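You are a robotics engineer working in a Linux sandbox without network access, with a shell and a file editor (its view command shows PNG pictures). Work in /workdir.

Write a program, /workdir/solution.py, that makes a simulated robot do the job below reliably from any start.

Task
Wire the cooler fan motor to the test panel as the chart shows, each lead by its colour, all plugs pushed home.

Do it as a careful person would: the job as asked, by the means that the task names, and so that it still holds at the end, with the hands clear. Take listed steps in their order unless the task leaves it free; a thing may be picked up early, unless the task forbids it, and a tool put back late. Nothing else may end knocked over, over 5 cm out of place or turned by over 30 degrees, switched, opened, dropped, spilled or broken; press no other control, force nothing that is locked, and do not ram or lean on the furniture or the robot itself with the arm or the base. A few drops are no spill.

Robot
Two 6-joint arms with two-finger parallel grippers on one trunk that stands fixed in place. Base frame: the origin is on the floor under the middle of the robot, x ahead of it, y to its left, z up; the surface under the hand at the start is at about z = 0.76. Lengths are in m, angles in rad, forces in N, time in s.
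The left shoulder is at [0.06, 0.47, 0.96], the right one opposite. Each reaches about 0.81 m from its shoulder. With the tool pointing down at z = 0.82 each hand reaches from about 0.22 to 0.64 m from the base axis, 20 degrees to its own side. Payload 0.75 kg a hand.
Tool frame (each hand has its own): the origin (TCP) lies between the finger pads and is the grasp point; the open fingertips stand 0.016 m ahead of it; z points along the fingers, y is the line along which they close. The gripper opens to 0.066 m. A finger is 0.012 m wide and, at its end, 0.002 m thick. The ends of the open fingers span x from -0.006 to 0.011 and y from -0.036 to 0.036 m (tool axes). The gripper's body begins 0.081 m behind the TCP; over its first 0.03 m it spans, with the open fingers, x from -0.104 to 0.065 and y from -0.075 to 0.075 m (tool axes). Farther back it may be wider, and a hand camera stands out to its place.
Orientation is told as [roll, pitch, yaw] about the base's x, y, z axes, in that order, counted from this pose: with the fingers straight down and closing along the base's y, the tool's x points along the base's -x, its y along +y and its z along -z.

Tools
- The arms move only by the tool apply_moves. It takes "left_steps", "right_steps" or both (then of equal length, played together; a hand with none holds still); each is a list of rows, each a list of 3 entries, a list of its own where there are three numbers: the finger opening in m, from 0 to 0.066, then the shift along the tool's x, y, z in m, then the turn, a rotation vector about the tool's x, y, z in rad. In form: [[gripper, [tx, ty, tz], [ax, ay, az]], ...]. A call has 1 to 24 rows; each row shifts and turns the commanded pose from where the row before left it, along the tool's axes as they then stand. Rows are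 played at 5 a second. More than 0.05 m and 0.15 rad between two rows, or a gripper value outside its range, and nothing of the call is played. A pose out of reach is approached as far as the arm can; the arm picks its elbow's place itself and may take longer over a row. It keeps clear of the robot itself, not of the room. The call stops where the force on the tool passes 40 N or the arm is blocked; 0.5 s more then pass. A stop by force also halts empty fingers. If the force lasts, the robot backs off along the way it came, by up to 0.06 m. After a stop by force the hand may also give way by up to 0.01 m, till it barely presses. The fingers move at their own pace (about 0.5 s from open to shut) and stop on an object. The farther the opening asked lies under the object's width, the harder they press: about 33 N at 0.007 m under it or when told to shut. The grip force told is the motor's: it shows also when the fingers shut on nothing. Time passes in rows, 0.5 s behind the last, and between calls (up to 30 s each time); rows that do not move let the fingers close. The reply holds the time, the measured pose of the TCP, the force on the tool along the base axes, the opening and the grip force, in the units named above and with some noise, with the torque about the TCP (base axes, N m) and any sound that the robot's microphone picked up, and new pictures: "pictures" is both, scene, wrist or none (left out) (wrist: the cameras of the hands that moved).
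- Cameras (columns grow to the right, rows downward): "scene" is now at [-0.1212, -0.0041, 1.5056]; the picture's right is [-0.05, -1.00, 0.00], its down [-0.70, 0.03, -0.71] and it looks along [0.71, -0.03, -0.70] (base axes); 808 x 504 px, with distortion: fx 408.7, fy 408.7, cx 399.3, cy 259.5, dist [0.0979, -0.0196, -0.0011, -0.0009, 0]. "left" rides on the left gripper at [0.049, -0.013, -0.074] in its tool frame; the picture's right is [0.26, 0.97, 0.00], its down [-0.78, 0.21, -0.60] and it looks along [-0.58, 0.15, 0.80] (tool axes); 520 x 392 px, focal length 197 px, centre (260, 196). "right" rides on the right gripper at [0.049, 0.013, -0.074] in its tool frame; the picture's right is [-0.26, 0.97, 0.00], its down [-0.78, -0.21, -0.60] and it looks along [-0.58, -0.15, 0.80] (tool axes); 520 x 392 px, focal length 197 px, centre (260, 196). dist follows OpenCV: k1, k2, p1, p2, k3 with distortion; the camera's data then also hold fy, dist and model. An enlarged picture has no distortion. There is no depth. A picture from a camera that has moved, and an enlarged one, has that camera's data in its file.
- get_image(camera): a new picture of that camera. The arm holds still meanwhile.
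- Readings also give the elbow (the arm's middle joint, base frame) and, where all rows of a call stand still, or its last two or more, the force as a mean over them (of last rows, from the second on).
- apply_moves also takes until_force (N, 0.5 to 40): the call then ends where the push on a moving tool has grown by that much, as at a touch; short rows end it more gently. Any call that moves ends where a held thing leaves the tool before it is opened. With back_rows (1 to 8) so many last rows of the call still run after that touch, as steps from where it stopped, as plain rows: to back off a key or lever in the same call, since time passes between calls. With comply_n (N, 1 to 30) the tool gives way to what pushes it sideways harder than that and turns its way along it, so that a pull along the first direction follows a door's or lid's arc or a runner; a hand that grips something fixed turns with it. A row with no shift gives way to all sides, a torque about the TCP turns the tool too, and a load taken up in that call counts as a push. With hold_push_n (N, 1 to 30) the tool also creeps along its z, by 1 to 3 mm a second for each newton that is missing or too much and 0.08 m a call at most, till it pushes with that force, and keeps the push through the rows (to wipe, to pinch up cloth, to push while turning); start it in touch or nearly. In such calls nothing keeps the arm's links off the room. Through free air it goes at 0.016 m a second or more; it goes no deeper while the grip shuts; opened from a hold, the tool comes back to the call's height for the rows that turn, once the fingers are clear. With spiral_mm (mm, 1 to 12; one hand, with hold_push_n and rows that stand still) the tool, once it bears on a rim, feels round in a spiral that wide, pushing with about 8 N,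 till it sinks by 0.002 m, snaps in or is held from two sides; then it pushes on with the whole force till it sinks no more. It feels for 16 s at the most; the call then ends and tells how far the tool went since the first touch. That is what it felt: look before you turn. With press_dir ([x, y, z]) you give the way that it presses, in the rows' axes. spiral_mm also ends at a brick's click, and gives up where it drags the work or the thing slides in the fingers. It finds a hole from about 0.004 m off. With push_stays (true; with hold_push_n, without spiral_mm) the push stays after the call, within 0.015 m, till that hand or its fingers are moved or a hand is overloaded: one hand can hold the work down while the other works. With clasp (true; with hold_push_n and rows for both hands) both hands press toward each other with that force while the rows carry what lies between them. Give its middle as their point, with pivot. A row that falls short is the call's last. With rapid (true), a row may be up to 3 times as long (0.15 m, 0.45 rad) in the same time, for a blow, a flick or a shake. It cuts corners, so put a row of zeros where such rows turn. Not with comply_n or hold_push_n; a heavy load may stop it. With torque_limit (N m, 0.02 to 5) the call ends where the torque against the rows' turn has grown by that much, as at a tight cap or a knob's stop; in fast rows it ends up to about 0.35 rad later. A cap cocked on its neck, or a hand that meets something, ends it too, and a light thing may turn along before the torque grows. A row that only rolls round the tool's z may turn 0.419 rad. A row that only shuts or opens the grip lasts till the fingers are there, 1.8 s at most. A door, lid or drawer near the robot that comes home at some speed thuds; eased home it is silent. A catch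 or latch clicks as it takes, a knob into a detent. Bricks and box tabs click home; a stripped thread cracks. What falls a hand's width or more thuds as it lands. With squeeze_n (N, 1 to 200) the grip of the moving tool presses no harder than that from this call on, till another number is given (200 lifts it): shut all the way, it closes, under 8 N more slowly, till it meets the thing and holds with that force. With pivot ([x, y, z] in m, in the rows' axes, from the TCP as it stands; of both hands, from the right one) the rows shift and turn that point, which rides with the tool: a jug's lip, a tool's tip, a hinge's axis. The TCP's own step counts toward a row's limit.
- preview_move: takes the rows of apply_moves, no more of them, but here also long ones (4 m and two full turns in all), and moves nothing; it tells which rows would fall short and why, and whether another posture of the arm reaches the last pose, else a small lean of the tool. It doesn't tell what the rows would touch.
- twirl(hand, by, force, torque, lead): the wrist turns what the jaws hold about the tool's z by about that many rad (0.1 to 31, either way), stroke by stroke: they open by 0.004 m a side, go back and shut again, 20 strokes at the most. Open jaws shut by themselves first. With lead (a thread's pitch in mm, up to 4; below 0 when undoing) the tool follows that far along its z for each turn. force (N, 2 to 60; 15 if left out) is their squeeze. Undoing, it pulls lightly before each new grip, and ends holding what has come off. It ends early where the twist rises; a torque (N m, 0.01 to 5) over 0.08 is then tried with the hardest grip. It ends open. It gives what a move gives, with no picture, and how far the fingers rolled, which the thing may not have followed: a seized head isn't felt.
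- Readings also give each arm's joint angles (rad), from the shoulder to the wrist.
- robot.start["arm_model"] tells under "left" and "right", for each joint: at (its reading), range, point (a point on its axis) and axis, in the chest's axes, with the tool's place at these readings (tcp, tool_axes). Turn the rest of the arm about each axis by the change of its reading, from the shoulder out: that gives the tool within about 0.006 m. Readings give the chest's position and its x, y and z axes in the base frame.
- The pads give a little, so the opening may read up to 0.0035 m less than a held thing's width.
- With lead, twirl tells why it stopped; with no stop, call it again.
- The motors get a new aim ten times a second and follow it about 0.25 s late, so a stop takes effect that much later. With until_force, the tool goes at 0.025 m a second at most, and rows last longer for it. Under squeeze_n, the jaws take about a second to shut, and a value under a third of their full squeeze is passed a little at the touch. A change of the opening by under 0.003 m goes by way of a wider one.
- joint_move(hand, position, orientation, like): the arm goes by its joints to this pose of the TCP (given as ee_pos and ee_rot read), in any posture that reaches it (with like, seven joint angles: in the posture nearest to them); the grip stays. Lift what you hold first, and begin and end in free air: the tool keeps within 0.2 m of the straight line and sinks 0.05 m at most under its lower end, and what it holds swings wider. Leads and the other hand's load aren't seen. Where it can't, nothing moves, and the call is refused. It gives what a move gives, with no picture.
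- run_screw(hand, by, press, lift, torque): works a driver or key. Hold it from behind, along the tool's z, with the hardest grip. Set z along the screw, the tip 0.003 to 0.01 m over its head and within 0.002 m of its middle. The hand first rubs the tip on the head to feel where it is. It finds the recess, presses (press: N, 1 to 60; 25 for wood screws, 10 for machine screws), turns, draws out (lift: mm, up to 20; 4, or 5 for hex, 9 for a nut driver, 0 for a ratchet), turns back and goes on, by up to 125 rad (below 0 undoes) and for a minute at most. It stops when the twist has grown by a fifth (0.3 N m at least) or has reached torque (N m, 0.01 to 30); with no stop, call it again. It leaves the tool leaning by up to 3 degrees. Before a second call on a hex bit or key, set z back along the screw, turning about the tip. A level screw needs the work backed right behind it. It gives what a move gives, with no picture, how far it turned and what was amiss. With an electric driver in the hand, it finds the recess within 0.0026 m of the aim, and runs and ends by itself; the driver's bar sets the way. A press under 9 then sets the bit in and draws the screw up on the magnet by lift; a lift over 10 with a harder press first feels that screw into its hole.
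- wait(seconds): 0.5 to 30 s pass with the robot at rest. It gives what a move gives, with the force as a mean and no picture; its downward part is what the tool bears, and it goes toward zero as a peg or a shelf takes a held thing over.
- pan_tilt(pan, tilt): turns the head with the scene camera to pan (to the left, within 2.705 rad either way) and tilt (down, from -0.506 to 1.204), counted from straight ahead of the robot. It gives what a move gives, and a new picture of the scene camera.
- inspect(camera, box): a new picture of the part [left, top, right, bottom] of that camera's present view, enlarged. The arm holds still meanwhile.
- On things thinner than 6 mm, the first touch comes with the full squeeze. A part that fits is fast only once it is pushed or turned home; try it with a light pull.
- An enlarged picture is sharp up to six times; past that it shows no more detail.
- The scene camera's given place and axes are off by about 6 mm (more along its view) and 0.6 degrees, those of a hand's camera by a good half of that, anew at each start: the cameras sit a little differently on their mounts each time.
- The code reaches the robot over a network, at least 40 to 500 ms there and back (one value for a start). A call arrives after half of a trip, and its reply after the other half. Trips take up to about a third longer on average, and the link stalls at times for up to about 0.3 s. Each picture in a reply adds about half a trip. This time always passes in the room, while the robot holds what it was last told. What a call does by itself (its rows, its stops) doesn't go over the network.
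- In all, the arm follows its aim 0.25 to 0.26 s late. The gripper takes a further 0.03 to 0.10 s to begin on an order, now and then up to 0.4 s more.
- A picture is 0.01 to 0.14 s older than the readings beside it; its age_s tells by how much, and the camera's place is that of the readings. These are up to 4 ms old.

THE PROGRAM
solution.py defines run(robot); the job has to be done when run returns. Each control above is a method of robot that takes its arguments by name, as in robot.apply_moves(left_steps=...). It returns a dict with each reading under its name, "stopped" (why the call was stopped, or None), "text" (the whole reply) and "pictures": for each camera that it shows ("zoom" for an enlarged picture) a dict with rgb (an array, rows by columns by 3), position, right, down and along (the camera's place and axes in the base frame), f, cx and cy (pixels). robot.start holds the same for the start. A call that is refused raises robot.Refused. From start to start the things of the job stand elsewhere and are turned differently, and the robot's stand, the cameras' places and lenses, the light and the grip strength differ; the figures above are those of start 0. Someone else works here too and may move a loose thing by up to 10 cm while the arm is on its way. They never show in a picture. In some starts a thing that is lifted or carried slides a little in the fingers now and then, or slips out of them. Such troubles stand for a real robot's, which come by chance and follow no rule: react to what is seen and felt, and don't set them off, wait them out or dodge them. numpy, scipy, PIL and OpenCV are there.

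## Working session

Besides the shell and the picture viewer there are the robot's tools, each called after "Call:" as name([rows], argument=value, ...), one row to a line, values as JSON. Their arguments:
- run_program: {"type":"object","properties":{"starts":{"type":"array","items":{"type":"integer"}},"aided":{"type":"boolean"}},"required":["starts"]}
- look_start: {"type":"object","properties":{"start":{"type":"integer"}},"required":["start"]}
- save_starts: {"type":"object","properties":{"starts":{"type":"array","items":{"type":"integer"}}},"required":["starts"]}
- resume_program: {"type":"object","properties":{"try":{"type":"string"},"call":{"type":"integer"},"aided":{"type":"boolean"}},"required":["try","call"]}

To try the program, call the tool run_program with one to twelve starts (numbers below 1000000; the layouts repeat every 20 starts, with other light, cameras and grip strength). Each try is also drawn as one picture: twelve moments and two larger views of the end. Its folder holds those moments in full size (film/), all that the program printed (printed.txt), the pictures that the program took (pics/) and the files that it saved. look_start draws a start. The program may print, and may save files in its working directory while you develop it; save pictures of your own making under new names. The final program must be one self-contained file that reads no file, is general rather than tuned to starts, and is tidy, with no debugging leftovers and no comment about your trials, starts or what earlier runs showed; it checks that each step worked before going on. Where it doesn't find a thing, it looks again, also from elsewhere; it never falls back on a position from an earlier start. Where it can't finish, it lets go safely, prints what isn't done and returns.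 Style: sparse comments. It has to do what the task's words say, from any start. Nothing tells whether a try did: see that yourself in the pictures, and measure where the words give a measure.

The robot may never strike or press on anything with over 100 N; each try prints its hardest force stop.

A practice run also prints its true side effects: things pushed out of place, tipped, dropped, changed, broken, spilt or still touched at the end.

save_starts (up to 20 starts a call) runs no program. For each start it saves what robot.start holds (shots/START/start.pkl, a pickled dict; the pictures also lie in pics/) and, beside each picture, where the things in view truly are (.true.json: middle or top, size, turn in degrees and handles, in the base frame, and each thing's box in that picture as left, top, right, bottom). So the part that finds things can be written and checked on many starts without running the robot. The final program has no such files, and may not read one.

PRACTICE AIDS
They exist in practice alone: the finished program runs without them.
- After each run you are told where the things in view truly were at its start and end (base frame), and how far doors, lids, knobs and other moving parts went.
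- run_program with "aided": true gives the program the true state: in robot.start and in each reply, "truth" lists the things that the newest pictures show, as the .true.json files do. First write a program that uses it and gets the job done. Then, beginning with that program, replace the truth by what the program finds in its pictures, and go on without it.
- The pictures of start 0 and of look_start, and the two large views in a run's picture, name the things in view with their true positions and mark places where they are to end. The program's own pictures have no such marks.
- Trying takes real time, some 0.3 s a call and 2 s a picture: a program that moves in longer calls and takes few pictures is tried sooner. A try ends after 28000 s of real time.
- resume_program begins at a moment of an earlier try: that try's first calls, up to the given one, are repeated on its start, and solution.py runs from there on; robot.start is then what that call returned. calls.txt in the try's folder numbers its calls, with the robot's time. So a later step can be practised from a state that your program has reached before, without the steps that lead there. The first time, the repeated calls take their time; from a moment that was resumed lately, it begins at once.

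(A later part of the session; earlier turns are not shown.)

```bash
cd /workdir; cat src/a_base*; cat src/b_vision*
```

```text
"""Wires the cooler fan motor to the test panel with four banana leads."""
from collections import namedtuple
from itertools import combinations, product

import cv2
import numpy as np
from scipy.spatial.transform import Rotation

# Leads in working order: the two sockets of each, and its length between the plugs.
CHART = {'yellow': ('RUN', 'OUT'), 'blue': ('START', '2.5 uF'), 'black': ('N', 'COM'), 'red': ('IN', 'L')}
LENGTH = {'yellow': 0.47, 'blue': 0.39, 'red': 0.29, 'black': 0.32}
ROWS = {'panel': (('N', '4 uF', '2.5 uF', 'OUT', 'IN', 'L'), 0.042), 'motor': (('RUN', 'START', 'COM'), 0.040)}
OWNER = {name: unit for unit, (names, _) in ROWS.items() for name in names}
COLOUR = {name: colour for colour, names in CHART.items() for name in names}
PARTNER = {name: other for names in CHART.values() for name, other in (names, names[::-1])}

TABLE, SOCKET_Z, DISC = 0.76, 0.802, 0.0075
FLANK = 0.585  # the arms keep within the robot's own half width, clear of walls
# A plug, measured from the middle of its body.
RADIUS, HALF, TIP, BOOT = 0.00585, 0.0148, 0.0293, 0.024
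HANDS = ('left', 'right')
SIDE = {'left': 1, 'right': -1}
EYE = {hand: np.array([0.049, -0.013 * SIDE[hand], -0.074]) for hand in HANDS}
UP = np.array([0.0, 0.0, 1.0])
DOWNWARD = np.diag([-1.0, 1.0, -1.0])

Plug = namedtuple('Plug', 'centre axis score')


class Setback(Exception):
    """A step did not work; the job goes on from a new look."""


def norm(v):
    return np.linalg.norm(v, axis=-1)


def unit(v):
    return v / np.maximum(norm(v), 1e-12)[..., None]


def ramp(v, low, high):
    return np.clip((v - low) / (high - low), 0, 1)


def spin(vector):
    vector = np.asarray(vector, float)
    return Rotation.from_rotvec(vector.reshape(-1, 3)).as_matrix().reshape(vector.shape + (3,))


def unspin(matrix):
    return Rotation.from_matrix(matrix.reshape(-1, 3, 3)).as_rotvec().reshape(matrix.shape[:-1])


def flip(matrix):
    return np.swapaxes(matrix, -1, -2)


def apply(matrix, v):
    return (matrix @ np.asarray(v)[..., None])[..., 0]


def heading(yaw):
    return np.stack([np.cos(yaw), np.sin(yaw), np.zeros_like(yaw)], -1)


def bearing(v):
    return np.arctan2(v[..., 1], v[..., 0])


def stance(yaw, tilt, roll=0.0):
    """Tool axes with the fingers leaning by tilt toward yaw, then rolled about that heading."""
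    return (spin(np.multiply.outer(yaw, UP)) @ spin(np.multiply.outer(roll, [1.0, 0, 0]))
            @ spin(np.multiply.outer(tilt, [0, -1.0, 0])) @ DOWNWARD)


def between(a, b):
    """The least rotation that takes direction a to direction b."""
    across = np.cross(a, b)
    return spin(unit(across) * np.arctan2(norm(across), np.sum(a * b, -1))[..., None])


class Arm:
    """Kinematics of one arm; every method takes batches."""
    JOINTS = [0, 1, 3, 4, 5, 6]

    def __init__(self, start, hand):
        model = start['arm_model'][hand]
        chest = np.array(start['chest position'])
        self.at, self.range, self.point, self.axis = (
            np.array(model[key], float)[self.JOINTS] for key in ('at', 'range', 'point', 'axis'))
        self.point += chest
        self.axis = unit(self.axis)
        self.tcp = np.array(model['tcp']) + chest
        self.axes = Rotation.from_matrix(np.array(model['tool_axes']).T).as_matrix()
        self.shoulder, elbow, wrist = self.point[[1, 2, 4]]
        upper, fore = elbow - self.shoulder, wrist - elbow
        self.upper, self.fore, self.hand = norm(upper), norm(fore), norm(self.tcp - wrist)
        self.azimuth = bearing(wrist - self.shoulder)
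        self.slopes = [np.arctan2(v[2], v @ heading(self.azimuth)) for v in (upper, fore)]

    def forward(self, q):
        """TCP, tool axes, and each joint's point and axis."""
        turns = spin(self.axis * (q - self.at)[..., None])
        rot, shift = np.broadcast_to(np.eye(3), q.shape[:-1] + (3, 3)), 0.0
        points, axes = [], []
        for j in range(6):
            points.append(rot @ self.point[j] + shift)
            axes.append(rot @ self.axis[j])
            rot = rot @ turns[..., j, :, :]
            shift = points[-1] - rot @ self.point[j]
        return rot @ self.tcp + shift, rot @ self.axes, np.stack(points, -2), np.stack(axes, -2)

    def pose(self, q):
        return self.forward(q)[:2]

    def jacobian(self, q):
        p, _, points, axes = self.forward(q)
        return flip(np.concatenate([np.cross(axes, p[..., None, :] - points), axes], -1))

    def inverse(self, p, rot, branch=1):
        """Joint angles with the wrist bent to the side given by branch (1 or -1)."""
        v = p - self.hand * rot[..., 2] - self.shoulder
        far, rise = norm(v), np.arctan2(v[..., 2], norm(v[..., :2]))
        a, b = self.upper, self.fore
        upper = rise + np.arccos(np.clip((a * a + far ** 2 - b * b) / (2 * a * far), -1, 1)) - self.slopes[0]
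        fore = rise - np.arccos(np.clip((b * b + far ** 2 - a * a) / (2 * b * far), -1, 1)) - self.slopes[1]
        q = np.zeros(v.shape[:-1] + (6,))
        q[..., :3] = self.at[:3] + np.stack([self.axis[0, 2] * (bearing(v) - self.azimuth), -upper, upper - fore], -1)
        _, straight, _, axes = self.forward(q)
        basis = np.stack([axes[..., 3, :], axes[..., 4, :], np.cross(axes[..., 3, :], axes[..., 4, :])], -1)
        m = flip(basis) @ rot @ flip(straight) @ basis
        q[..., 3] = np.arctan2(branch * m[..., 1, 0], -branch * m[..., 2, 0])
        q[..., 4] = branch * np.arctan2(np.hypot(m[..., 1, 0], m[..., 2, 0]), m[..., 0, 0])
        q[..., 5] = np.arctan2(branch * m[..., 0, 1], branch * m[..., 0, 2])
        return q

    def nearest(self, p, rot, like):
        options = np.array([self.inverse(p, rot, branch) for branch in (1, -1)])
        options[..., [3, 5]] += 2 * np.pi * np.round((like - options)[..., [3, 5]] / (2 * np.pi))
        return np.where((norm(options[0] - like) <= norm(options[1] - like))[..., None], options[0], options[1])

    def through(self, points, q):
        """Keeps the wrist angles of q and solves the first three joints for these TCP points."""
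        q = q.copy()
        for _ in range(7):
            jac = self.jacobian(q)[..., :3, :3]
            step = apply(flip(jac) @ np.linalg.inv(jac @ flip(jac) + 1e-4 * np.eye(3)), points - self.pose(q)[0])
            q[..., :3] += np.clip(step, -0.4, 0.4)
        return q

    def bend(self, q):
        return q[..., 2] - self.at[2] + self.slopes[0] - self.slopes[1]

    def slack(self, q):
        """How far, in rad, the joints are from their stops and the elbow from straight."""
        stops = np.minimum(q - self.range[:, 0], self.range[:, 1] - q).min(-1)
        return np.minimum(stops, self.bend(q) - 0.3)

    def loads(self, q):
        """Relative gravity torques at the joints."""
        p, _, points, axes = self.forward(q)
        masses = np.stack([points[..., 2, :], points[..., 4, :], (p + points[..., 4, :]) / 2], -2)
        weights = np.array([[0, 0, 0], [0.8, 0.6, 0.9], [0, 1.2, 1.8], [0, 0, 8], [0, 0, 8], [0, 0, 0]])
        levers = weights @ masses - weights.sum(1)[:, None] * points
        return np.sum(axes * np.cross(levers, -UP), -1)


class View:
    """A picture with its camera; hand and q tell the arm that it rides on."""

    def __init__(self, picture, hand=None, q=None, opening=0.0):
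        self.hand, self.q, self.opening, self.tool = hand, q, opening, None
        self.image = picture['rgb'].astype(np.float32)
        self.f, self.middle = picture['f'], np.array([picture['cx'], picture['cy']])
        axes = Rotation.from_matrix(np.array([picture[key] for key in ('right', 'down', 'along')])).as_matrix()
        self.told = self.place, self.axes = np.array(picture['position'], float), axes
        self.masks = {}

    def project(self, points, pose=None):
        place, axes = pose or (self.place, self.axes)
        v = (points - place[..., None, :] if pose else points - place) @ flip(axes)
        return self.middle + self.f * v[..., :2] / np.maximum(v[..., 2:], 1e-3)

    def at_height(self, pixels, z):
        rays = np.concatenate([(pixels - self.middle) / self.f, np.ones(pixels.shape[:-1] + (1,))], -1) @ self.axes
        return self.place + rays * (z - self.place[2]) / np.minimum(rays[..., 2:], -1e-3)

    def shows(self, pixels, border=0):
        return np.all((pixels >= border) & (pixels <= np.array(self.image.shape[1::-1]) - 1 - border), -1)

    def scale(self, point):
        """Pixels per metre at a point."""
        return self.f / max((point - self.place) @ self.axes[2], 0.01)

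    def behind_fingers(self, points, margin=0.0, flare=0.2):
        if self.hand is None:
            return np.zeros(points.shape[:-1], bool)
        p, rot = self.tool
        eye, local = (self.place - p) @ rot, (points - p) @ rot
        share = np.linspace(0.04, 0.105, 27) / norm(local - eye)[..., None]
        x, y, z = np.moveaxis(eye + np.minimum(share, 1)[..., None] * (local - eye)[..., None, :], -1, 0)
        return np.any((np.abs(y) > max(self.opening / 2, RADIUS + 0.0001) - margin) & (z < 0.017 + margin)
                      & (np.abs(x - 0.002) < 0.007 + margin + flare * (0.016 - z)), -1)

    def mask(self, colour):
        if colour not in self.masks:
            self.masks[colour] = likeness(cv2.GaussianBlur(self.image, (0, 0), 0.7), colour)
        return self.masks[colour]


class World:
    """Kalman filter over the errors of the cameras and arms and the poses of motor and panel."""
    WANDER = np.array([0.002, 0.002, 0.002, 0.004, 0.004, 0.004])

    def __init__(self, arms):
        self.arms = arms
        spreads = {'scene': [0.006] * 3 + [0.011] * 3, 'panel': [0.1, 0.1, 0.3], 'motor': [0.1, 0.1, 0.3]}
        for hand in HANDS:
            spreads[hand, 'offset'] = [0.015] * 3 + [0.035] * 3
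            spreads[hand, 'flex'] = [1e-6] + [0.008] * 4 + [1e-6]
            spreads[hand, 'wander'] = self.WANDER
            spreads[hand, 'mount'] = [0.0035] * 3 + [0.005] * 3
        ends = np.cumsum([len(s) for s in spreads.values()])
        self.part = {key: slice(end - len(s), end) for (key, s), end in zip(spreads.items(), ends)}
        self.cov = np.diag(np.concatenate(list(spreads.values())) ** 2)
        self.x = np.zeros(len(self.cov))
        self.last = {hand: arm.at for hand, arm in arms.items()}

    def memory(self, hand, q):
        return np.exp(-norm(q - self.last[hand]) / 0.4)

    def error(self, hand, q, x=None):
        """True joint angles less the readings q."""
        x = self.x if x is None else x
        offset, flex, wander = (x[..., self.part[hand, key]] for key in ('offset', 'flex', 'wander'))
        return offset + flex * self.arms[hand].loads(q) + wander * self.memory(hand, q)[..., None]

    def tool(self, hand, q, x=None):
        return self.arms[hand].pose(q + self.error(hand, q, x))

    def camera(self, view, x):
        place, axes = view.told
        if view.hand is None:
            shift = x[..., self.part['scene']]
            return place + shift[..., :3], axes @ flip(spin(shift[..., 3:]))
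        mount = x[..., self.part[view.hand, 'mount']]
        p0, rot0 = self.arms[view.hand].pose(view.q)
        p, rot = self.tool(view.hand, view.q, x)
        return p + apply(rot, (place - p0) @ rot0 + mount[..., :3]), axes @ rot0 @ flip(rot @ spin(mount[..., 3:]))

    def settle(self, view):
        view.place, view.axes = self.camera(view, self.x)
        if view.hand:
            view.tool = self.tool(view.hand, view.q)
        return view

    def frame(self, name):
        """Middle of the socket row, the direction into its face, and the direction to the left."""
        x, y, yaw = self.x[self.part[OWNER.get(name, name)]]
        return np.array([x, y, SOCKET_Z]), heading(yaw), heading(yaw + np.pi / 2)

    def socket(self, name, x=None):
        pose = (self.x if x is None else x)[..., self.part[OWNER[name]]]
        names, pitch = ROWS[OWNER[name]]
        along = pitch * ((len(names) - 1) / 2 - names.index(name))
        return pose * [1, 1, 0] + SOCKET_Z * UP + along * heading(pose[..., 2] + np.pi / 2)

    def loosen(self, name, spread):
        part = self.part[name]
        self.cov[part, part] += np.diag(np.square(spread))

    def reset(self, name, pose):
        part = self.part[name]
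        self.x[part] = pose
        self.cov[part], self.cov[:, part] = 0, 0
        self.loosen(name, [0.012, 0.012, 0.05])

    def arrive(self, hand, q):
        """What the arm's model misses at one posture fades as the arm moves on."""
        keep, part = self.memory(hand, q), self.part[hand, 'wander']
        self.x[part] *= keep
        self.cov[part] *= keep
        self.cov[:, part] *= keep
        self.loosen((hand, 'wander'), self.WANDER * np.sqrt(1 - keep ** 2))
        self.last[hand] = q

    def pixels(self, view, names):
        def predict(x):
            points = np.stack([self.socket(name, x) for name in names], -2)
            return view.project(points, self.camera(view, x)).reshape(len(x), -1)
        return predict

    @staticmethod
    def linearise(predict, x):
        values = predict(np.vstack([x, x + 1e-6 * np.eye(len(x))]))
        return values[0], (values[1:] - values[0]).T / 1e-6

    def update(self, predict, seen, noise):
        x = self.x
        for _ in range(4):
            value, jac = self.linearise(predict, x)
            gain = self.cov @ jac.T @ np.linalg.inv(jac @ self.cov @ jac.T + noise ** 2 * np.eye(len(value)))
            x = self.x + gain @ (seen - value + jac @ (x - self.x))
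        self.x, self.cov = x, self.cov - gain @ jac @ self.cov
        self.cov = (self.cov + self.cov.T) / 2

    def learn(self, view, found, noise=0.0002):
        """Takes in sockets seen at these pixels, less those that do not fit with the rest."""
        names, before = list(found), (self.x, self.cov)
        while names:
            spread = max(0.3, noise * view.scale(self.socket(names[0])))
            predict, seen = self.pixels(view, names), np.ravel([found[name] for name in names])
            self.update(predict, seen, spread)
            value, jac = self.linearise(predict, self.x)
            misfit = (seen - value) ** 2 / (spread ** 2 - np.sum(jac @ self.cov * jac, 1))
            if len(names) < 4 or misfit.max() < 20:
                break
            names.pop(misfit.argmax() // 2)
            self.x, self.cov = before
        self.settle(view)

    def learn_mount(self, view, point, pixel):
        """Takes in a point of the hand, given in tool axes, seen at this pixel."""
        def predict(x):
            p, rot = self.tool(view.hand, view.q, x)
            return view.project((p + rot @ point)[:, None], self.camera(view, x))[:, 0]
        self.update(predict, pixel, 0.8)

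    def match(self, view, blobs, names):
        """The largest consistent pairing of dark discs with these sockets."""
        if not len(blobs) or not names:
            return {}
        mean, jac = self.linearise(self.pixels(view, names), self.x)
        scales = np.array([view.scale(self.socket(name)) for name in names])
< truncated lines 336-444 >
...cumsum(sample(mask, line), 1), ((0, 0), (1, 0)))
    steps = (2 * sums[:, w:-w] - sums[:, :-2 * w] - sums[:, 2 * w:]) / w
    best = np.argmax(steps - 0.2 * np.abs(np.arange(-n, n + 1)) / n, 1)
    strength = steps[np.arange(len(best)), best] * view.shows(pixels, 3)
    span = 3 if w > 2 else 2
    near = best[:, None] - n + np.arange(-span, span + 0.1, 0.5)
    colours = sample(view.image, pixels[:, None] + near[..., None] * normals[:, None])
    change = colours[:, :1] - colours[:, -1:]
    inside = np.clip(np.sum((colours - colours[:, -1:]) * change, -1) / (np.sum(change ** 2, -1) + 1), 0, 1)
    return best - n - span - 0.25 + 0.5 * inside.sum(1), strength


def fit_disc(view, centre, left, reach):
    """Fits the rim of a partly hidden socket near centre; gives its middle and the share of rim seen."""
    scale = view.scale(centre)
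    grey = cv2.GaussianBlur(view.image.min(2), (0, 0), 0.7)
    plane = np.array([left, UP])
    angles = np.linspace(0, 2 * np.pi, 40, endpoint=False)
    ring = np.stack([np.cos(angles), np.sin(angles)], -1) @ plane
    grid = np.arange(-reach, reach + 1e-6, 0.0005)
    places = centre + np.array(list(product(grid, grid))) @ plane
    light = np.percentile(sample(grey, view.project(places[::7, None] + 1.4 * DISC * ring)), 95)
    dark = ramp(grey, 0.85 * light, 0.45 * light).astype(np.float32)
    inner, deep, outer = (sample(dark, view.project(places[:, None] + k * DISC * ring)) for k in (0.87, 0.7, 1.14))
    centre = places[np.mean(np.maximum(np.minimum(inner, deep) - outer, 0), 1).argmax()]
    for search in (0.0012, 0.0008, 0.0006):
        pixels = view.project(centre + DISC * ring)
        tangents = np.roll(pixels, -1, 0) - np.roll(pixels, 1, 0)
        normals = unit(tangents[:, ::-1] * [1, -1])
        normals *= np.sign(np.sum(normals * (pixels - view.project(centre)), -1))[:, None]
        offsets, strength = edges(view, dark, pixels, normals, max(2, search * scale), 0.0006 * scale)
        weights = (strength > 0.4) / (1 + (offsets / max(1, search * scale / 2)) ** 2)
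        jac = normals @ (view.project(centre + 1e-5 * plane) - view.project(centre)).T / 1e-5
        centre = centre + np.linalg.solve(jac.T * weights @ jac + 1e6 * np.eye(2), jac.T * weights @ offsets) @ plane
    return centre, np.mean((strength > 0.4) & (np.abs(offsets) < max(1, 0.0004 * scale)))


def outline(view, centre, axis):
    """Points on a plug's silhouette, and for each a second point that gives the contour's direction."""
    eye = view.place - centre
    ahead = eye @ axis
    toward = unit(eye - ahead * axis)
    across = np.cross(axis, toward)
    graze = np.arccos(min(0.9, RADIUS / (eye @ toward)))
    stations = []
    for sign in (1, -1):
        stations += [(s, RADIUS, sign * graze, 1e-4, 0, 0) for s in np.linspace(-0.013, 0.0135, 14)]
        stations += [(-HALF - k * (BOOT - HALF), 0.004 - 0.0014 * k, sign * graze, 1e-4, 1.65e-5, 0)
                     for k in np.linspace(0.3, 0.9, 5)]
        hidden_end = sign * ahead < HALF
        arc = np.linspace(-0.9, 0.9, 15) * graze if hidden_end else np.pi + np.linspace(-0.9, 0.9, 15) * (np.pi - graze)
        stations += [(sign * HALF, RADIUS - 0.0003, angle, 0, 0, 0.02) for angle in arc]
    stations = np.array(stations)

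    def place(s, r, angle):
        return centre + s[:, None] * axis + r[:, None] * (np.cos(angle)[:, None] * toward + np.sin(angle)[:, None] * across)

    points, beside = place(*stations[:, :3].T), place(*(stations[:, :3] + stations[:, 3:]).T)
    circle = np.linspace(0, 2 * np.pi, 16)
    pixels, clear = view.project(points), np.ones(len(points), bool)
    for rings, own in (([(-HALF, RADIUS), (HALF, RADIUS)], stations[:, 1] > 0.005),
                       ([(-HALF, 0.0042), (-BOOT, 0.003), (-0.034, 0.003)], stations[:, 1] < 0.005),
                       ([(HALF, 0.002), (TIP, 0.002)], np.full(len(points), ahead < HALF))):
        hull = cv2.convexHull(view.project(np.vstack([place(s + 0 * circle, r + 0 * circle, circle)
                                                      for s, r in rings])).astype(np.float32))
        clear &= own | np.array([cv2.pointPolygonTest(hull, (float(u), float(v)), True) < -1 for u, v in pixels])
    inward = centre + np.clip(stations[:, :1], -BOOT, HALF) * np.where(stations[:, 5:] > 0, 0.5, 1) * axis
    return points[clear], beside[clear], inward[clear]


def fit_plug(view, colour, start, frame, spread, tail=0.0):
    """Fits a plug's silhouette. spread holds how far it may lie from start: along the three rows of
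    frame (the first is its axis), and in turn toward the other two. tail is the rear end's share of the score."""
    centre, axis = start.centre, start.axis
    scale = view.scale(centre)
    prior = np.diag(1 / np.square(spread))
    state = np.zeros(5)
    for search in (0.005, 0.004, 0.003, 0.002, 0.0012, 0.0008, 0.0008):
        points, beside, inward = outline(view, centre, axis)
        seen = ~view.behind_fingers(points, flare=0 if colour in ('grey', 'dark') else 0.1)
        points, beside, inward = points[seen], beside[seen], inward[seen]
        if len(points) < 8:
            return Plug(centre, axis, 0.0)
        pixels = view.project(points)
        normals = unit((view.project(beside) - pixels)[:, ::-1] * [1, -1])
        normals *= np.sign(np.sum(normals * (pixels - view.project(inward)), -1))[:, None]
        offsets, strength = edges(view, view.mask(colour), pixels, normals, max(2, search * scale), 0.0008 * scale)
        lever = ((points - centre) @ axis)[:, None]
        moves = [np.broadcast_to(row, points.shape) for row in frame] + [lever * row for row in frame[1:]]
        jac = np.stack([np.sum((view.project(points + 1e-5 * m) - pixels) * normals, -1) for m in moves], -1) / 1e-5
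        noise, step = max(0.6, 0.25 * search * scale), np.zeros(5)
        for k in range(3):
            weights = ramp(strength, 0.2, 0.5) / (noise ** 2 * (1 + 3 * (k == 0)) + (offsets - jac @ step) ** 2)
            step = np.linalg.solve(jac.T * weights @ jac + prior, jac.T * weights @ offsets - prior @ state)
        state += step
        centre, axis = start.centre + state[:3] @ frame, unit(start.axis + state[3:] @ frame[1:])
    good, rear = (strength > 0.3) & (np.abs(offsets - jac @ step) < max(1, 0.0004 * scale)), lever[:, 0] < -0.011
    return Plug(centre, axis, (1 - tail) * good.mean() + tail * good[rear].sum() / max(rear.sum(), 12))


def level_frame(axis):
    left = unit(np.cross(UP, axis))
    return np.array([axis, left, np.cross(axis, left)])


def patch(s, t):
    return np.array(list(product(s, t)), float) * 0.001


# Where a lying plug shows its colour and where it does not, in its own axes.
STENCIL = [(patch(np.arange(-12, 13, 4), (-4, -2, 0, 2, 4)), 1.0), (patch((-28, -25, -22, -19), (0,)), 0.3),
           (patch(np.arange(-12, 13, 4), (-10.5, 10.5)), -0.7), (patch((22, 25), (-4, 0, 4)), -0.6),
           (patch((-27, -24), (-7, 7)), -0.3)]


def lying_plugs(view, colour, low, high):
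    """Plugs of this colour that lie on the table between the corners low and high, the clearest first."""
    z = TABLE + RADIUS
    xs, ys = (np.arange(a - 0.03, b + 0.03, 0.001) for a, b in zip(low[:2], high[:2]))
    grid = np.stack(np.meshgrid(xs, ys, z), -1)[:, :, 0]
    pixels = view.project(grid)
    top = sample(view.mask(colour), pixels) * view.shows(pixels).astype(np.float32)
    thick, wide = cv2.blur(top, (9, 9)), cv2.blur(top, (41, 41))
    likely = (thick > 0.55) & (wide < 0.6) & np.all((grid[..., :2] > low[:2]) & (grid[..., :2] < high[:2]), -1)
    likely = likely[::2, ::2]
    likely[likely] = ~view.behind_fingers(grid[::2, ::2][likely], 0.003)
    cells = np.argwhere(likely)[:20000, ::-1] * 2.0
    if not len(cells):
        return []
    yaws = np.radians(np.arange(0, 360, 10))
    offsets = np.vstack([points for points, _ in STENCIL]) * 1000
    weights = np.concatenate([np.full(len(points), weight / len(points)) for points, weight in STENCIL])
    scores = np.array([sample(top, cells[:, None] + offsets @ spin(yaw * UP)[:2, :2].T) @ weights for yaw in yaws])
    plugs = []
    for _ in range(8):
        k, i = np.unravel_index(scores.argmax(), scores.shape)
        if scores[k, i] < 0.62:
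            break
        guess = Plug(grid[int(cells[i, 1]), int(cells[i, 0])], heading(yaws[k]), scores[k, i])
        gaps = (cells - cells[i]) @ level_frame(guess.axis)[:2, :2].T
        scores[:, (np.abs(gaps[:, 0]) < 24) & (np.abs(gaps[:, 1]) < 8)] = 0
        plug = fit_plug(view, colour, guess, level_frame(guess.axis), [0.004, 0.004, 1e-5, 0.15, 0.01])
        if plug.score > 0.4:
            plugs.append(plug._replace(score=(plug.score + guess.score / 1.3) / 2))
    return sorted(plugs, key=lambda plug: -plug.score)


def propped(view, colour, plug):
    """Fits a lying plug again, allowing for a stiff wire that holds its tail off the table."""
    fits, ray = [], plug.centre - view.place
    for dip in (0, 0.14, 0.28, 0.42, -0.14):
        axis = np.cos(dip) * unit(plug.axis * [1, 1, 0]) - np.sin(dip) * UP
        height = TABLE + max(RADIUS * np.cos(dip) + HALF * abs(np.sin(dip)), 0.002 + TIP * np.sin(dip))
        start = Plug(view.place + ray * (height - view.place[2]) / ray[2], axis, 0)
        fits.append(fit_plug(view, colour, start, level_frame(axis), [0.004, 0.004, 0.001, 0.15, 0.06 if dip else 0.02]))
    best = max(fits, key=lambda fit: fit.score - 0.25 * abs(fit.axis[2]))
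    return best if best.score > plug.score + 0.06 else plug


def refind(view, colour, plug, reach):
    """The lying plug that is within reach of where it was seen before, if there is one."""
    frame, found = level_frame(unit(plug.axis * [1, 1, 0])), []
    for look in LOOKS[colour]:
        fits = lying_plugs(view, look, plug.centre - reach, plug.centre + reach)
        if not fits:
            fit = fit_plug(view, look, plug, frame, [0.004, 0.004, 0.003, 0.1, 0.05])
            fits = [fit._replace(score=fit.score - 0.1)]
        found += [(norm(fit.centre - plug.centre) - 0.04 * fit.score, look, fit) for fit in fits
                  if fit.score > 0.55 and fit.axis @ frame[0] > 0.85]
        if any(fit.score > 0.8 for _, _, fit in found):
            break
    return propped(view, *min(found, key=lambda entry: entry[0])[1:]) if found else None


def held_plug(view, colour, guess):
    """Finds the plug between the fingers; guess and result are in tool axes."""
    p, rot = view.tool
    looks = ('grey', 'dark') if colour == 'black' else (colour,)
    frame = np.array([guess.axis, [0, 1, 0], np.cross(guess.axis, [0, 1, 0])]) @ rot.T
    start = Plug(p + rot @ guess.centre, frame[0], 0)
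    give = 0.04 if colour == 'black' else 0.07
    same = [fit_plug(view, look, start, frame, [0.003, 0.001, 0.002, 0.02, give], 0.5) for look in looks]
    fits = [(fit.score + 0.08, fit) for fit in same]
    for slide, pitch, look in product((0, -0.005, 0.005, -0.011, 0.011), (0, -0.2, 0.2, -0.45, 0.45), looks):
        if max(fit.score for _, fit in fits) > 0.85:
            break
        axis = rot @ spin([0, pitch, 0]) @ guess.axis
        frame = np.array([axis, rot[:, 1], np.cross(axis, rot[:, 1])])
        start = Plug(p + rot @ guess.centre + slide * axis, axis, 0)
        fit = fit_plug(view, look, start, frame, [0.006, 0.001, 0.002, 0.02, 0.15], 0.5)
        fits.append((fit.score - 0.1 * abs(pitch) - 3 * abs(slide), fit))
    best = max(fits, key=lambda pair: pair[0])[1]
    return Plug((best.centre - p) @ rot, best.axis @ rot, best.score)


def fingertip(views, side):
    """The corner of an open finger in tool axes, its pixel, and how clearly the views show it."""
    corner = np.array([0.0084, side * 0.0334, 0.016])
    p, rot = views[0].tool
    pixel, *ends = views[0].project(p + (corner + np.array([[0, 0, 0], [-5, 0, 0], [1, 2.3 * side, -5]]) / 1000) @ rot.T)
    ways = unit(ends - pixel)
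    grid = pixel + np.array(list(product(np.arange(-32, 32.1, 0.5), repeat=2)))
    total = 0
    for view, (way, other) in product(views, (ways, ways[::-1])):
        bright, out = np.log(view.image.max(2) + 20), 1.2 * unit(way * (way @ other) - other)
        line = grid[:, None] + np.arange(2.0, 14)[:, None] * way
        total = total + np.clip(sample(bright, line + out) - sample(bright, line - out), -0.3, 1).mean(1)
    return corner, grid[total.argmax()], total.max() / (2 * len(views))


class TableMap:
    """What the head camera shows of the table, as maps with cells of 2 mm."""
    CELL, LOW, HIGH = 0.002, np.array([0.12, -0.7]), np.array([0.8, 0.7])

    def __init__(self, views, hidden):
        self.view = views[0]
        xs, ys = (np.arange(a, b, self.CELL) for a, b in zip(self.LOW, self.HIGH))
        self.grid = np.stack(np.meshgrid(xs, ys, TABLE + 0.002, indexing='ij'), -1)[:, :, 0]
        self.leads = {colour: np.zeros(self.grid.shape[:2], bool) for colour in CHART}
        self.bare = np.zeros(self.grid.shape[:2], bool)
        for view in views:
            pixels = view.project(self.grid)
            shown = view.shows(pixels)
            top = sample(cv2.GaussianBlur(view.image, (0, 0), 1), pixels) + 5
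            tint = np.log(top[..., :2] / top[..., 1:])
            wood = shown & (tint[..., 0] > 0.2) & (tint[..., 1] > 0)
            if wood.any():
                usual, light = np.median(tint[wood], 0), np.median(top[wood][:, 0])
                self.bare |= shown & (norm(tint - usual) < 0.3) & (top[..., 0] > 0.45 * light)
            for colour in CHART:
                self.leads[colour] |= shown & (sample(view.mask(colour), pixels) > 0.5)
        share = self.bare[xs < 0.5][:, np.abs(ys) < 0.3].mean(1)
        self.edge = xs[np.argmax(share >= 0.8 * share.max())]
        disc = cv2.getStructuringElement(cv2.MORPH_ELLIPSE, (11, 11))
        solid = cv2.morphologyEx((~self.bare).astype(np.uint8), cv2.MORPH_OPEN, disc) > 0
        shade = cv2.resize(hidden(self.grid[2::5, 2::5], 0.012).astype(np.uint8), self.bare.shape[::-1]) > 0
        self.things = solid & ~shade & (self.grid[..., 0] > 0.24)
        for mask in self.leads.values():
            mask &= ~solid & ~shade

    def at(self, layer, points):
        cells = np.clip(np.round((points[..., :2] - self.LOW) / self.CELL).astype(int), 0, np.array(layer.shape) - 1)
        return layer[cells[..., 0], cells[..., 1]]

    def around(self, points):
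        """The share of bare table on a ring round each point."""
        return self.at(self.bare, points[..., None, :] + 0.03 * heading(np.linspace(0, 6, 22))).mean(-1)

    def room(self, taken):
        return cv2.distanceTransform((~taken).astype(np.uint8), cv2.DIST_L2, 3) * self.CELL

    def may_be_filled(self, points):
        """Whether something standing on the table could reach up to these points."""
        eye = self.view.place
        behind = eye + (points - eye) * (TABLE - eye[2]) / (points[..., 2:] - eye[2])
        return self.at(self.things, points) & self.at(self.things, behind) & self.at(self.things, (points + behind) / 2)
```

```bash
cd /workdir; sed -n 330,360p src/a_base.py; sed -n 1,85p src/b_vision.py
```

```text
    def match(self, view, blobs, names):
        """The largest consistent pairing of dark discs with these sockets."""
        if not len(blobs) or not names:
            return {}
        mean, jac = self.linearise(self.pixels(view, names), self.x)
        scales = np.array([view.scale(self.socket(name)) for name in names])
        cov = jac @ self.cov @ jac.T + np.diag(np.repeat(np.maximum(0.6, 0.0005 * scales), 2) ** 2)
        sized = np.abs(np.log(blobs[:, 2] / (2 * DISC * scales[:, None]))) < 0.33
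        rows = np.arange(2 * len(names)).reshape(-1, 2)

        def distances(mean, cov):
            gaps = blobs[:, :2] - mean.reshape(-1, 1, 2)
            inverse = np.linalg.inv(cov[rows[:, :, None], rows[:, None, :]])
            return np.where(sized, np.sum(gaps @ inverse * gaps, -1), np.inf)

        best, best_score = {}, 0
        for i, j in np.argwhere(distances(mean, cov) < 16):
            m, c, pairs, score = mean, cov, {}, 0
            while True:
                score += 1 - distances(m, c)[i, j] / 40
                pairs[i] = j
                gain = c[:, rows[i]] @ np.linalg.inv(c[np.ix_(rows[i], rows[i])])
                m, c = m + gain @ (blobs[j, :2] - m[rows[i]]), c - gain @ c[rows[i]] + 1e-6 * np.eye(len(c))
                rest = distances(m, c)
                rest[list(pairs)] = rest[:, list(pairs.values())] = np.inf
                i, j = np.unravel_index(rest.argmin(), rest.shape)
                if rest[i, j] > 16:
                    break
            if score > best_score:
                best, best_score = pairs, score
        return {names[i]: blobs[j, :2] for i, j in best.items()}


# The ways in which a plug of a colour may show.
LOOKS = {'yellow': ('bleached', 'yellow'), 'blue': ('blue',), 'black': ('black', 'grey', 'dark'), 'red': ('red',)}


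def sample(image, pixels):
    flat = np.asarray(pixels, np.float32).reshape(-1, pixels.shape[-2], 2)
    values = cv2.remap(image, flat[..., 0], flat[..., 1], cv2.INTER_LINEAR, borderMode=cv2.BORDER_REPLICATE)
    return values.reshape(pixels.shape[:-1] + image.shape[2:])


def likeness(image, colour):
    """How much each pixel looks like a lead of this colour, from 0 to 1."""
    r, g, b = np.moveaxis(image, -1, 0)
    top = image.max(-1) + 8
    if colour == 'red':
        return ramp((r - 2 * g + b) / (r + g + b + 20), 0.17, 0.33) * ramp((r - b) / top, 0.15, 0.3)
    if colour == 'yellow':
        green = g / (r + 1)
        return ramp((np.minimum(r, g) - b) / (g + 8) + 0.18 * ramp(green, 0.75, 0.92), 0.4, 0.58) * ramp(green, 0.45, 0.58)
    if colour == 'bleached':
        yellow = likeness(image, 'yellow')
        return np.maximum(yellow, ramp(g, 230, 250) * cv2.dilate(yellow, np.ones((41, 41), np.uint8)))
    if colour == 'blue':
        return ramp((b - r) / top, 0.15, 0.4)
    if colour == 'dark':
        return ramp(top, 140, 65)
    tint = (r - b) / (r + b + 25)
    if colour == 'grey':
        return ramp(np.abs(tint), 0.24, 0.12) * ramp(top, 235, 105)
    r0, _, b0 = np.moveaxis(cv2.medianBlur(image.astype(np.uint8), 91).astype(np.float32), -1, 0)
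    usual, shade = (r0 - b0) / (r0 + b0 + 25), r / (r0 + 1)
    dark = ramp(shade, 0.7, 0.45) * ramp(tint - usual / 2, 0.12, 0.04)
    shiny = ramp(shade, 1.3, 0.9) * ramp(tint - usual / 2, 0.03, -0.04) * ramp(usual, 0.1, 0.2)
    return np.maximum(dark, shiny) * ramp(tint, -0.25, -0.15)


def dark_discs(view):
    """Dark ellipses on a light ground, as rows of column, row and long diameter."""
    grey = cv2.GaussianBlur(view.image.mean(2), (0, 0), 0.6)
    ground = cv2.morphologyEx(grey, cv2.MORPH_CLOSE, np.ones((41, 41), np.uint8))
    found = []
    for level in (0.7, 0.55, 0.82, 0.9):
        dark = ((grey < level * ground) & (ground > 90)).astype(np.uint8)
        for outline in cv2.findContours(dark, cv2.RETR_CCOMP, cv2.CHAIN_APPROX_NONE)[0]:
            area = -cv2.contourArea(outline, True)
            if not 10 <= len(outline) <= 300 or area < 8:
                continue
            centre, sizes, _ = cv2.fitEllipse(outline)
            solid = cv2.contourArea(cv2.convexHull(outline)) < 1.12 * area + 2
            if solid and min(sizes) > 1 and abs(4 * area / (np.pi * sizes[0] * sizes[1]) - 1) < 0.08:
                if all(np.hypot(centre[0] - u, centre[1] - v) > 3 for u, v, _ in found):
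                    found.append((*centre, max(sizes) + 1))
    return np.array(found).reshape(-1, 3)


def find_row(view, blobs, name, free):
    """Searches the whole picture for a unit's row of free sockets; gives its pose and their pixels."""
    names, pitch = ROWS[name]
    points = view.at_height(blobs[:, :2], SOCKET_Z)
    keep = [i for i, p in enumerate(points)
            if norm(p[:2]) < 1 and abs(np.log(blobs[i, 2] / (2 * DISC * view.scale(p)))) < 0.2]
    blobs, points = blobs[keep], points[keep]
    along = np.array([pitch * ((len(names) - 1) / 2 - names.index(socket)) for socket in free])
    best, best_score = (None, {}), 0
    for a, b, (i, j) in product(points, points, combinations(range(len(free)), 2)):
        step = (a - b) / (along[i] - along[j])
        if abs(norm(step) - 1) < 0.045 and step[1] > 0.6:
            middle = a - along[i] * step
            gaps = norm(middle + along[:, None, None] * step - points)
            score = np.sum(ramp(gaps.min(1), 0.003, 0)) - 5 * abs(norm(step) - 1)
            if score > best_score:
                found = {socket: blobs[gap.argmin(), :2] for socket, gap in zip(free, gaps) if gap.min() < 0.003}
                best, best_score = (np.array([*middle[:2], bearing(step) - np.pi / 2]), found), score
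    return best


def edges(view, mask, pixels, normals, reach, width):
    """Along each outward normal: the offset in pixels at which the mask falls off, and how clearly."""
    n, w = int(np.ceil(reach)), max(2, int(round(width)))
    offsets = np.arange(-n - w, n + w) + 0.5
    line = pixels[:, None] + offsets[:, None] * normals[:, None]
    sums = np.pad(np.cumsum(sample(mask, line), 1), ((0, 0), (1, 0)))
    steps = (2 * sums[:, w:-w] - sums[:, :-2 * w] - sums[:, 2 * w:]) / w
```

```bash
cd /workdir; cat src/c_motion.py
```

```text
def hand_spheres(opening):
    """The hand as rows of x, y, z, radius in tool axes; the first two are the fingertips."""
    half = opening / 2
    rows = [(0.002, s * (half + y), z, r) for y, z, r in
            ((0.001, 0.009, 0.007), (0.005, -0.014, 0.011), (0.018, -0.05, 0.021)) for s in (1, -1)]
    rows += [(x, y, -0.097, 0.017) for x in (-0.02, 0.012) for y in (-0.06, -0.02, 0.02, 0.06)]
    rows += [(-0.093, y, z, 0.013) for y in (-0.011, 0.011) for z in (-0.092, -0.114)]
    rows += [(-0.06, 0, -0.108, 0.025), (0.054, 0, -0.082, 0.012), (0, 0, -0.125, 0.036), (0, 0, -0.165, 0.033),
             (0, 0, -0.2, 0.038)]
    return np.array(rows)


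def box_distance(points, low, high):
    gaps = np.maximum(np.subtract(low, points), np.subtract(points, high))
    return norm(np.maximum(gaps, 0)) + np.minimum(gaps.max(-1), 0)


def post_distance(points, centre, radius, top):
    gaps = np.stack([norm(points[..., :2] - centre) - radius, points[..., 2] - top], -1)
    return norm(np.maximum(gaps, 0)) + np.minimum(gaps.max(-1), 0)


def penalty(value, enough, weight=1.0):
    return weight * (np.maximum(enough - value, 0) / enough) ** 2


class Rig:
    """Moves the arms clear of the things on the table, and takes pictures."""
    FRICTION = np.array([0.003, 0.012, 0.007, 0.003, 0.005, 0.004])
    STIFFNESS = np.array([65.0, 280, 280, 80, 150, 10])

    def __init__(self, robot):
        self.robot, self.state = robot, robot.start
        self.arms = {hand: Arm(robot.start, hand) for hand in HANDS}
        self.world = World(self.arms)
        self.lag = {hand: np.zeros(6) for hand in HANDS}
        self.opening = {hand: 0.066 for hand in HANDS}
        self.held = {hand: None for hand in HANDS}
        self.seated, self.heard = set(), []
        self.located, self.scene, self.views, self.table = False, None, [], None

    def joints(self, hand):
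        arm, q = self.arms[hand], np.array(self.state[hand + '_joint angles'])[Arm.JOINTS]
        p, rot = arm.pose(q)
        read = Rotation.from_euler('xyz', self.state[hand + '_ee_rot']).as_matrix() @ DOWNWARD
        miss = np.r_[self.state[hand + '_ee_pos'] - p, unspin(read @ rot.T)]
        jac, weights = arm.jacobian(q), np.array([25.0] * 3 + [1.0] * 3)
        return q + np.linalg.solve(jac.T * weights @ jac + 0.1 * np.eye(6), jac.T * weights @ miss)

    def tool(self, hand):
        return self.world.tool(hand, self.joints(hand))

    def width(self, hand):
        return self.state[hand + '_gripper_width']

    def solve(self, hand, p, rot):
        """The readings at which the tool truly stands at this pose."""
        q = self.arms[hand].inverse(p, rot)
        return q - self.world.error(hand, q)

    def body(self, hand, q, opening, held=None):
        p, rot, points, _ = self.arms[hand].forward(q)
        spheres = hand_spheres(opening)
        spheres[19, 1] = EYE[hand][1]
        if held:
            spheres = np.vstack([[[*(held.centre + s * held.axis), RADIUS] for s in (TIP - RADIUS, -HALF)], spheres])
        forearm = points[..., 4:5, :] + np.array([[0.2], [0.4], [0.6]]) * (points[..., 2:3, :] - points[..., 4:5, :])
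        centres = np.concatenate([p[..., None, :] + spheres[:, :3] @ flip(rot), forearm], -2)
        return centres, np.r_[spheres[:, 3], [0.038] * 3]

    def distance(self, points, plugs=()):
        """From these points to the panel with its chart, the motor, and the plugs in the named sockets."""
        if not self.located:
            return points[..., 2] - 1.0
        found = []
        for name in ROWS:
            origin, inward, left = self.world.frame(name)
            local = (points - origin * [1, 1, 0]) @ np.array([inward, left, UP]).T
            if name == 'panel':
                found.append(box_distance(local, [0, -0.135, 0], [0.125, 0.135, 0.834]))
                local[..., 0] -= 0.17 * (local[..., 2] - 0.834)
                found.append(box_distance(local, [0.04, -0.135, 0], [0.06, 0.135, 1.02]))
                found.append(box_distance(local, [0.04, -0.135, 0], [0.125, 0.135, 0.845]))
                found.append(box_distance(local, [0.04, -0.09, 0], [0.11, 0.09, 0.96]))
            else:
                found.append(box_distance(local, [0, -0.064, 0], [0.027, 0.064, 0.83]))
                found.append(box_distance(local, [0, -0.056, 0], [0.13, 0.056, 0.772]))
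                found += [post_distance(local, [0.075, 0], r, top) for r, top in ((0.048, 0.888), (0.016, 0.9), (0.005, 0.926))]
        for name in plugs:
            inward, v = self.world.frame(name)[1], points - self.world.socket(name)
            found.append(norm(v - np.clip(v @ inward, -0.08, 0)[..., None] * inward) - RADIUS)
        return np.min(found, 0)

    def clearance(self, hand, q, opening, held=None, close=False, skip=None):
        """Least distance of the arm from everything, for the readings q; close is for work with the fingertips."""
        centres, radii = self.body(hand, q + self.world.error(hand, q), opening, held)
        fingers = 6 if held else 4
        gaps = self.distance(centres, self.seated - {skip}) - radii
        gaps[..., :fingers] += 0.014 * close
        return np.minimum(gaps.min(-1), (centres[..., 2] - radii - TABLE)[..., fingers:].min(-1))

    def leeway(self, hand, q, opening):
        """How much nearer the arm may come to the robot's own platform, or go out past the robot's side."""
        centres, radii = self.body(hand, q, opening)
        platform = box_distance(centres, [-1, -1, 0], [0.153, 1, 0.815]) - radii - 0.032
        elbow = self.arms[hand].forward(q)[2][..., 2, 1]
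        return np.minimum(np.minimum(platform, FLANK - np.abs(centres[..., 1]) - radii).min(-1), FLANK - np.abs(elbow) - 0.06)

    def strain(self, hand, q, opening, **options):
        """The cost of working in a posture; infinite where it cannot be taken."""
        slack, leeway = self.arms[hand].slack(q), self.leeway(hand, q, opening)
        clear = self.clearance(hand, q, opening, **options)
        cost = (penalty(clear, 0.022, 5) + penalty(leeway, 0.02, 3) + penalty(slack, 0.3, 1.5)
                + penalty(np.abs(q[..., 4]), 0.4, 3))
        return np.where((slack > 0.05) & (leeway > 0.001) & (clear > 0.006), cost, np.inf)

    def softness(self, hand, q, direction):
        """How far the tool trails its command for each newton that it pushes in this direction."""
        return np.sum((direction @ self.arms[hand].jacobian(q)[..., :3, :]) ** 2 / self.STIFFNESS, -1)

    def rows(self, hand, path, pace):
        """Eased rows along a joint path, each leading by what the joints' friction holds back.
        At pace 0 they fill one call."""
        arm, start = self.arms[hand], self.joints(hand)
        p, rot = arm.pose(path)
        efforts = np.max([norm(np.diff(p, axis=0)) / 0.046, norm(unspin(flip(rot[:-1]) @ rot[1:])) / 0.14,
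                          np.abs(np.diff(path, axis=0)).max(1) / 0.17], 0)
        marks = np.r_[0, np.cumsum(efforts + 1e-9)]
        count = int(1.5 * marks[-1] / pace) + 2 if pace else 24
        while True:
            t = np.arange(1, count + 1) / count
            aims = np.array([np.interp(marks[-1] * t * t * (3 - 2 * t), marks, column) for column in path.T]).T
            commands, lag = [start + self.lag[hand]], self.lag[hand]
            for aim, step in zip(aims, np.diff(np.vstack([start, aims]), axis=0)):
                lag = lag + (self.FRICTION * np.sign(step) - lag) * np.minimum(1, np.abs(step) / 0.001)
                commands.append(aim + lag)
            p, rot = arm.pose(np.array(commands))
            shifts, turns = apply(flip(rot[:-1]), np.diff(p, axis=0)), unspin(flip(rot[:-1]) @ rot[1:])
            if norm(shifts).max() < 0.0495 and norm(turns).max() < 0.148:
                return [[self.opening[hand], s.tolist(), a.tolist()] for s, a in zip(shifts, turns)], commands[-1], lag
            count += 1

    def send(self, hand, rows, **options):
        try:
            self.state = self.robot.apply_moves(**{hand + '_steps': rows}, **options)
        except self.robot.Refused as refusal:
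            raise Setback(f'a move was refused: {refusal}')
        self.heard += [sound for sound in ('snap', 'pop') if sound in str(self.state.get('heard'))]
        if self.held[hand] and self.width(hand) < 0.005:
            self.held[hand] = None
            raise Setback('the plug slipped out of the fingers')
        return self.state

    def follow(self, hand, path, pace=1.0, **options):
        """Plays a joint path; tells whether a touch that was asked for ended it."""
        start = self.joints(hand)
        path = np.vstack([start, path])
        rows, command, lag = self.rows(hand, path, pace)
        if len(rows) > 24:
            fine = np.linspace(0, len(path) - 1, 2 * len(path) - 1)
            path = np.array([np.interp(fine, np.arange(len(path)), column) for column in path.T]).T
            half = len(path) // 2
            return self.follow(hand, path[1:half + 1], pace, **options) or self.follow(hand, path[half + 1:], pace, **options)
        reply = self.send(hand, rows, **options)
        end = self.joints(hand)
        if reply['stopped'] and 'until_force' in options:
            self.lag[hand] = lag
            return True
        astray = norm(self.arms[hand].pose(end)[0] - self.arms[hand].pose(path[-1])[0]) > 0.03
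        if reply['stopped'] or astray:
            self.lag[hand] = np.zeros(6)
            raise Setback(f'the {hand} arm did not get through')
        tracked = np.clip(command - end, -1.6 * self.FRICTION, 1.6 * self.FRICTION)
        self.lag[hand] = np.where(np.abs(end - start) > 2.5 * self.FRICTION, lag, tracked)
        return False

    def line(self, hand, p, rot=None, pace=0.6, **options):
        """Takes the tool straight to a true pose."""
        q = self.joints(hand)
        p0, rot0 = self.world.tool(hand, q)
        turn = np.zeros(3) if rot is None else unspin(rot @ rot0.T)
        path, true = [], q + self.world.error(hand, q)
        for t in np.linspace(0.125, 1, 8):
            true = self.arms[hand].nearest(p0 + t * (p - p0), spin(t * turn) @ rot0, true)
            q = true - self.world.error(hand, q)
            q = true - self.world.error(hand, q)
            path.append(q)
        if self.arms[hand].slack(np.array(path)).min() < min(0, self.arms[hand].slack(self.joints(hand)) - 0.02):
            raise Setback(f'the {hand} arm cannot reach there')
        return self.follow(hand, path, pace, **options)

    def glide(self, hand, goal, pace):
        """Takes the TCP straight to where it stands at the readings goal, while the wrist turns evenly."""
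        arm, start, t = self.arms[hand], self.joints(hand), np.linspace(0, 1, 13)[1:, None]
        p0, p1 = arm.pose(np.array([start, goal]))[0]
        self.follow(hand, arm.through(p0 + t * (p1 - p0), start + t * (goal - start)), pace)

    def shift_aim(self, hand, change):
        """Moves the joints' aim by a small step, whether or not the joints can follow."""
        aim = self.joints(hand) + self.lag[hand]
        (p0, p1), (rot0, rot1) = self.arms[hand].pose(np.array([aim, aim + change]))
        row = [self.opening[hand], (rot0.T @ (p1 - p0) / 2).tolist(), (unspin(rot0.T @ rot1) / 2).tolist()]
        reply = self.send(hand, [row, row])
        self.lag[hand] = (aim + change - self.joints(hand)) * (not reply['stopped'])
        return reply

    def travel(self, hand, goal, pace=1.0, opening=None, anchor=None, berth=0.04):
        """Takes the arm to the readings goal along the best of many arcs; anchor is where a held lead ends."""
        arm, start, held = self.arms[hand], self.joints(hand), self.held[hand]
        if opening is not None:
            self.opening[hand] = opening
        width = max(self.opening[hand], self.width(hand))
        p0, p1 = arm.pose(np.array([start, goal]))[0]
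        t = np.linspace(0, 1, 25)[:, None]
        blend = np.hstack([(1 - t) ** 3, 3 * t * (1 - t) ** 2, 3 * t * t * (1 - t), t ** 3])

        def shortfall(gaps):
            ends = np.minimum(gaps[:, :1] + 0.3 * t.T, gaps[:, -1:] + 0.3 * (1 - t.T))
            return np.maximum(np.minimum(berth, ends) - gaps, 0).max(1)

        def best(lifts, backs, outs, timings):
            points, shares = [], []
            for lift, back, out, timing in product(lifts, backs, outs, timings):
                offset = np.array([-back, SIDE[hand] * out, lift])
                controls = np.array([p0, p0 + 0.15 * (p1 - p0) + offset, p1 - 0.15 * (p1 - p0) + offset, p1])
                if lift:
                    controls[1:3, 2] = np.maximum(controls[1:3, 2], max(p0[2], p1[2]))
                points.append(blend @ controls)
                shares.append(t ** timing if timing >= 1 else 1 - (1 - t) ** (1 / timing))
            points, guess = np.array(points), start + t * (goal - start) + 0 * np.array(shares)
            guess[..., 3:] = (start + np.array(shares) * (goal - start))[..., 3:]
            paths = arm.through(points, guess)
            clear, leeway = self.clearance(hand, paths, width, held), self.leeway(hand, paths, width)
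            short = shortfall(clear)
            if held:
                short += 0.5 * shortfall(self.distance(points * [1, 1, 0] + (TABLE + 0.02) * UP))
            if anchor is not None:
                far = norm(points - anchor)
                short += 0.3 * (far.max(1) - far[:, [0, -1]].max(1))
            faults = (np.maximum(np.minimum(0.01, leeway[:, [0, -1]].min(1) - 0.001) - leeway.min(1), 0)
                      + norm(arm.pose(paths)[0] - points).max(1) + 0.1 * np.maximum(-arm.slack(paths).min(1), 0))
            cost = (norm(np.diff(points, axis=1)).sum(1) + 0.1 * norm(np.diff(paths, axis=1)).sum(1) + 20 * short
                    + 600 * short ** 2 + 100 * faults)
            return paths[cost.argmin()], (short + faults)[cost.argmin()]

        path, fault = best((0, 0.04), (0, 0.05), (0,), (1,))
        if fault > 0.004:
            path, fault = best((0, 0.05, 0.12, 0.22), (0, 0.07, 0.16), (0, 0.1, 0.22), (0.4, 1, 2.5))
        self.follow(hand, path[1:], pace)

    def grip(self, hand, opening):
        self.opening[hand] = opening
        if opening > 0:
            self.held[hand] = None
        self.send(hand, [[opening, [0, 0, 0], [0, 0, 0]]])

    def rest(self, hand):
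        return self.solve(hand, np.array([0.29, 0.44 * SIDE[hand], 1.1]), DOWNWARD)

    def park(self, hand):
        if norm(self.joints(hand) - self.rest(hand)) > 0.15:
            self.travel(hand, self.rest(hand))

    def glance(self, hand):
        q = self.joints(hand)
        self.world.arrive(hand, q)
        return self.world.settle(View(self.robot.get_image(camera=hand)['pictures'][hand], hand, q, self.width(hand)))

    def zoom(self, hand, point, power):
        """An enlarged picture from a hand's camera, centred near a point."""
        q, first = self.joints(hand), self.robot.start['pictures'][hand]
        self.world.arrive(hand, q)
        p, rot = self.world.tool(hand, q)
        p0, rot0 = self.arms[hand].pose(self.arms[hand].at)
        place = p0 + rot0 @ ((point - p) @ rot - self.world.x[self.world.part[hand, 'mount']][:3])
        box = zoom_box(View(first).project(place), first, power)
        return self.world.settle(View(self.robot.inspect(camera=hand, box=box)['pictures']['zoom'], hand, q, self.width(hand)))


def zoom_box(pixel, picture, power):
    size = np.array(picture['rgb'].shape[1::-1])
    half = size / (2 * power)
    middle = np.clip(pixel, half, size - half)
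    return [int(round(v)) for v in (*(middle - half), *(middle + half))]
```

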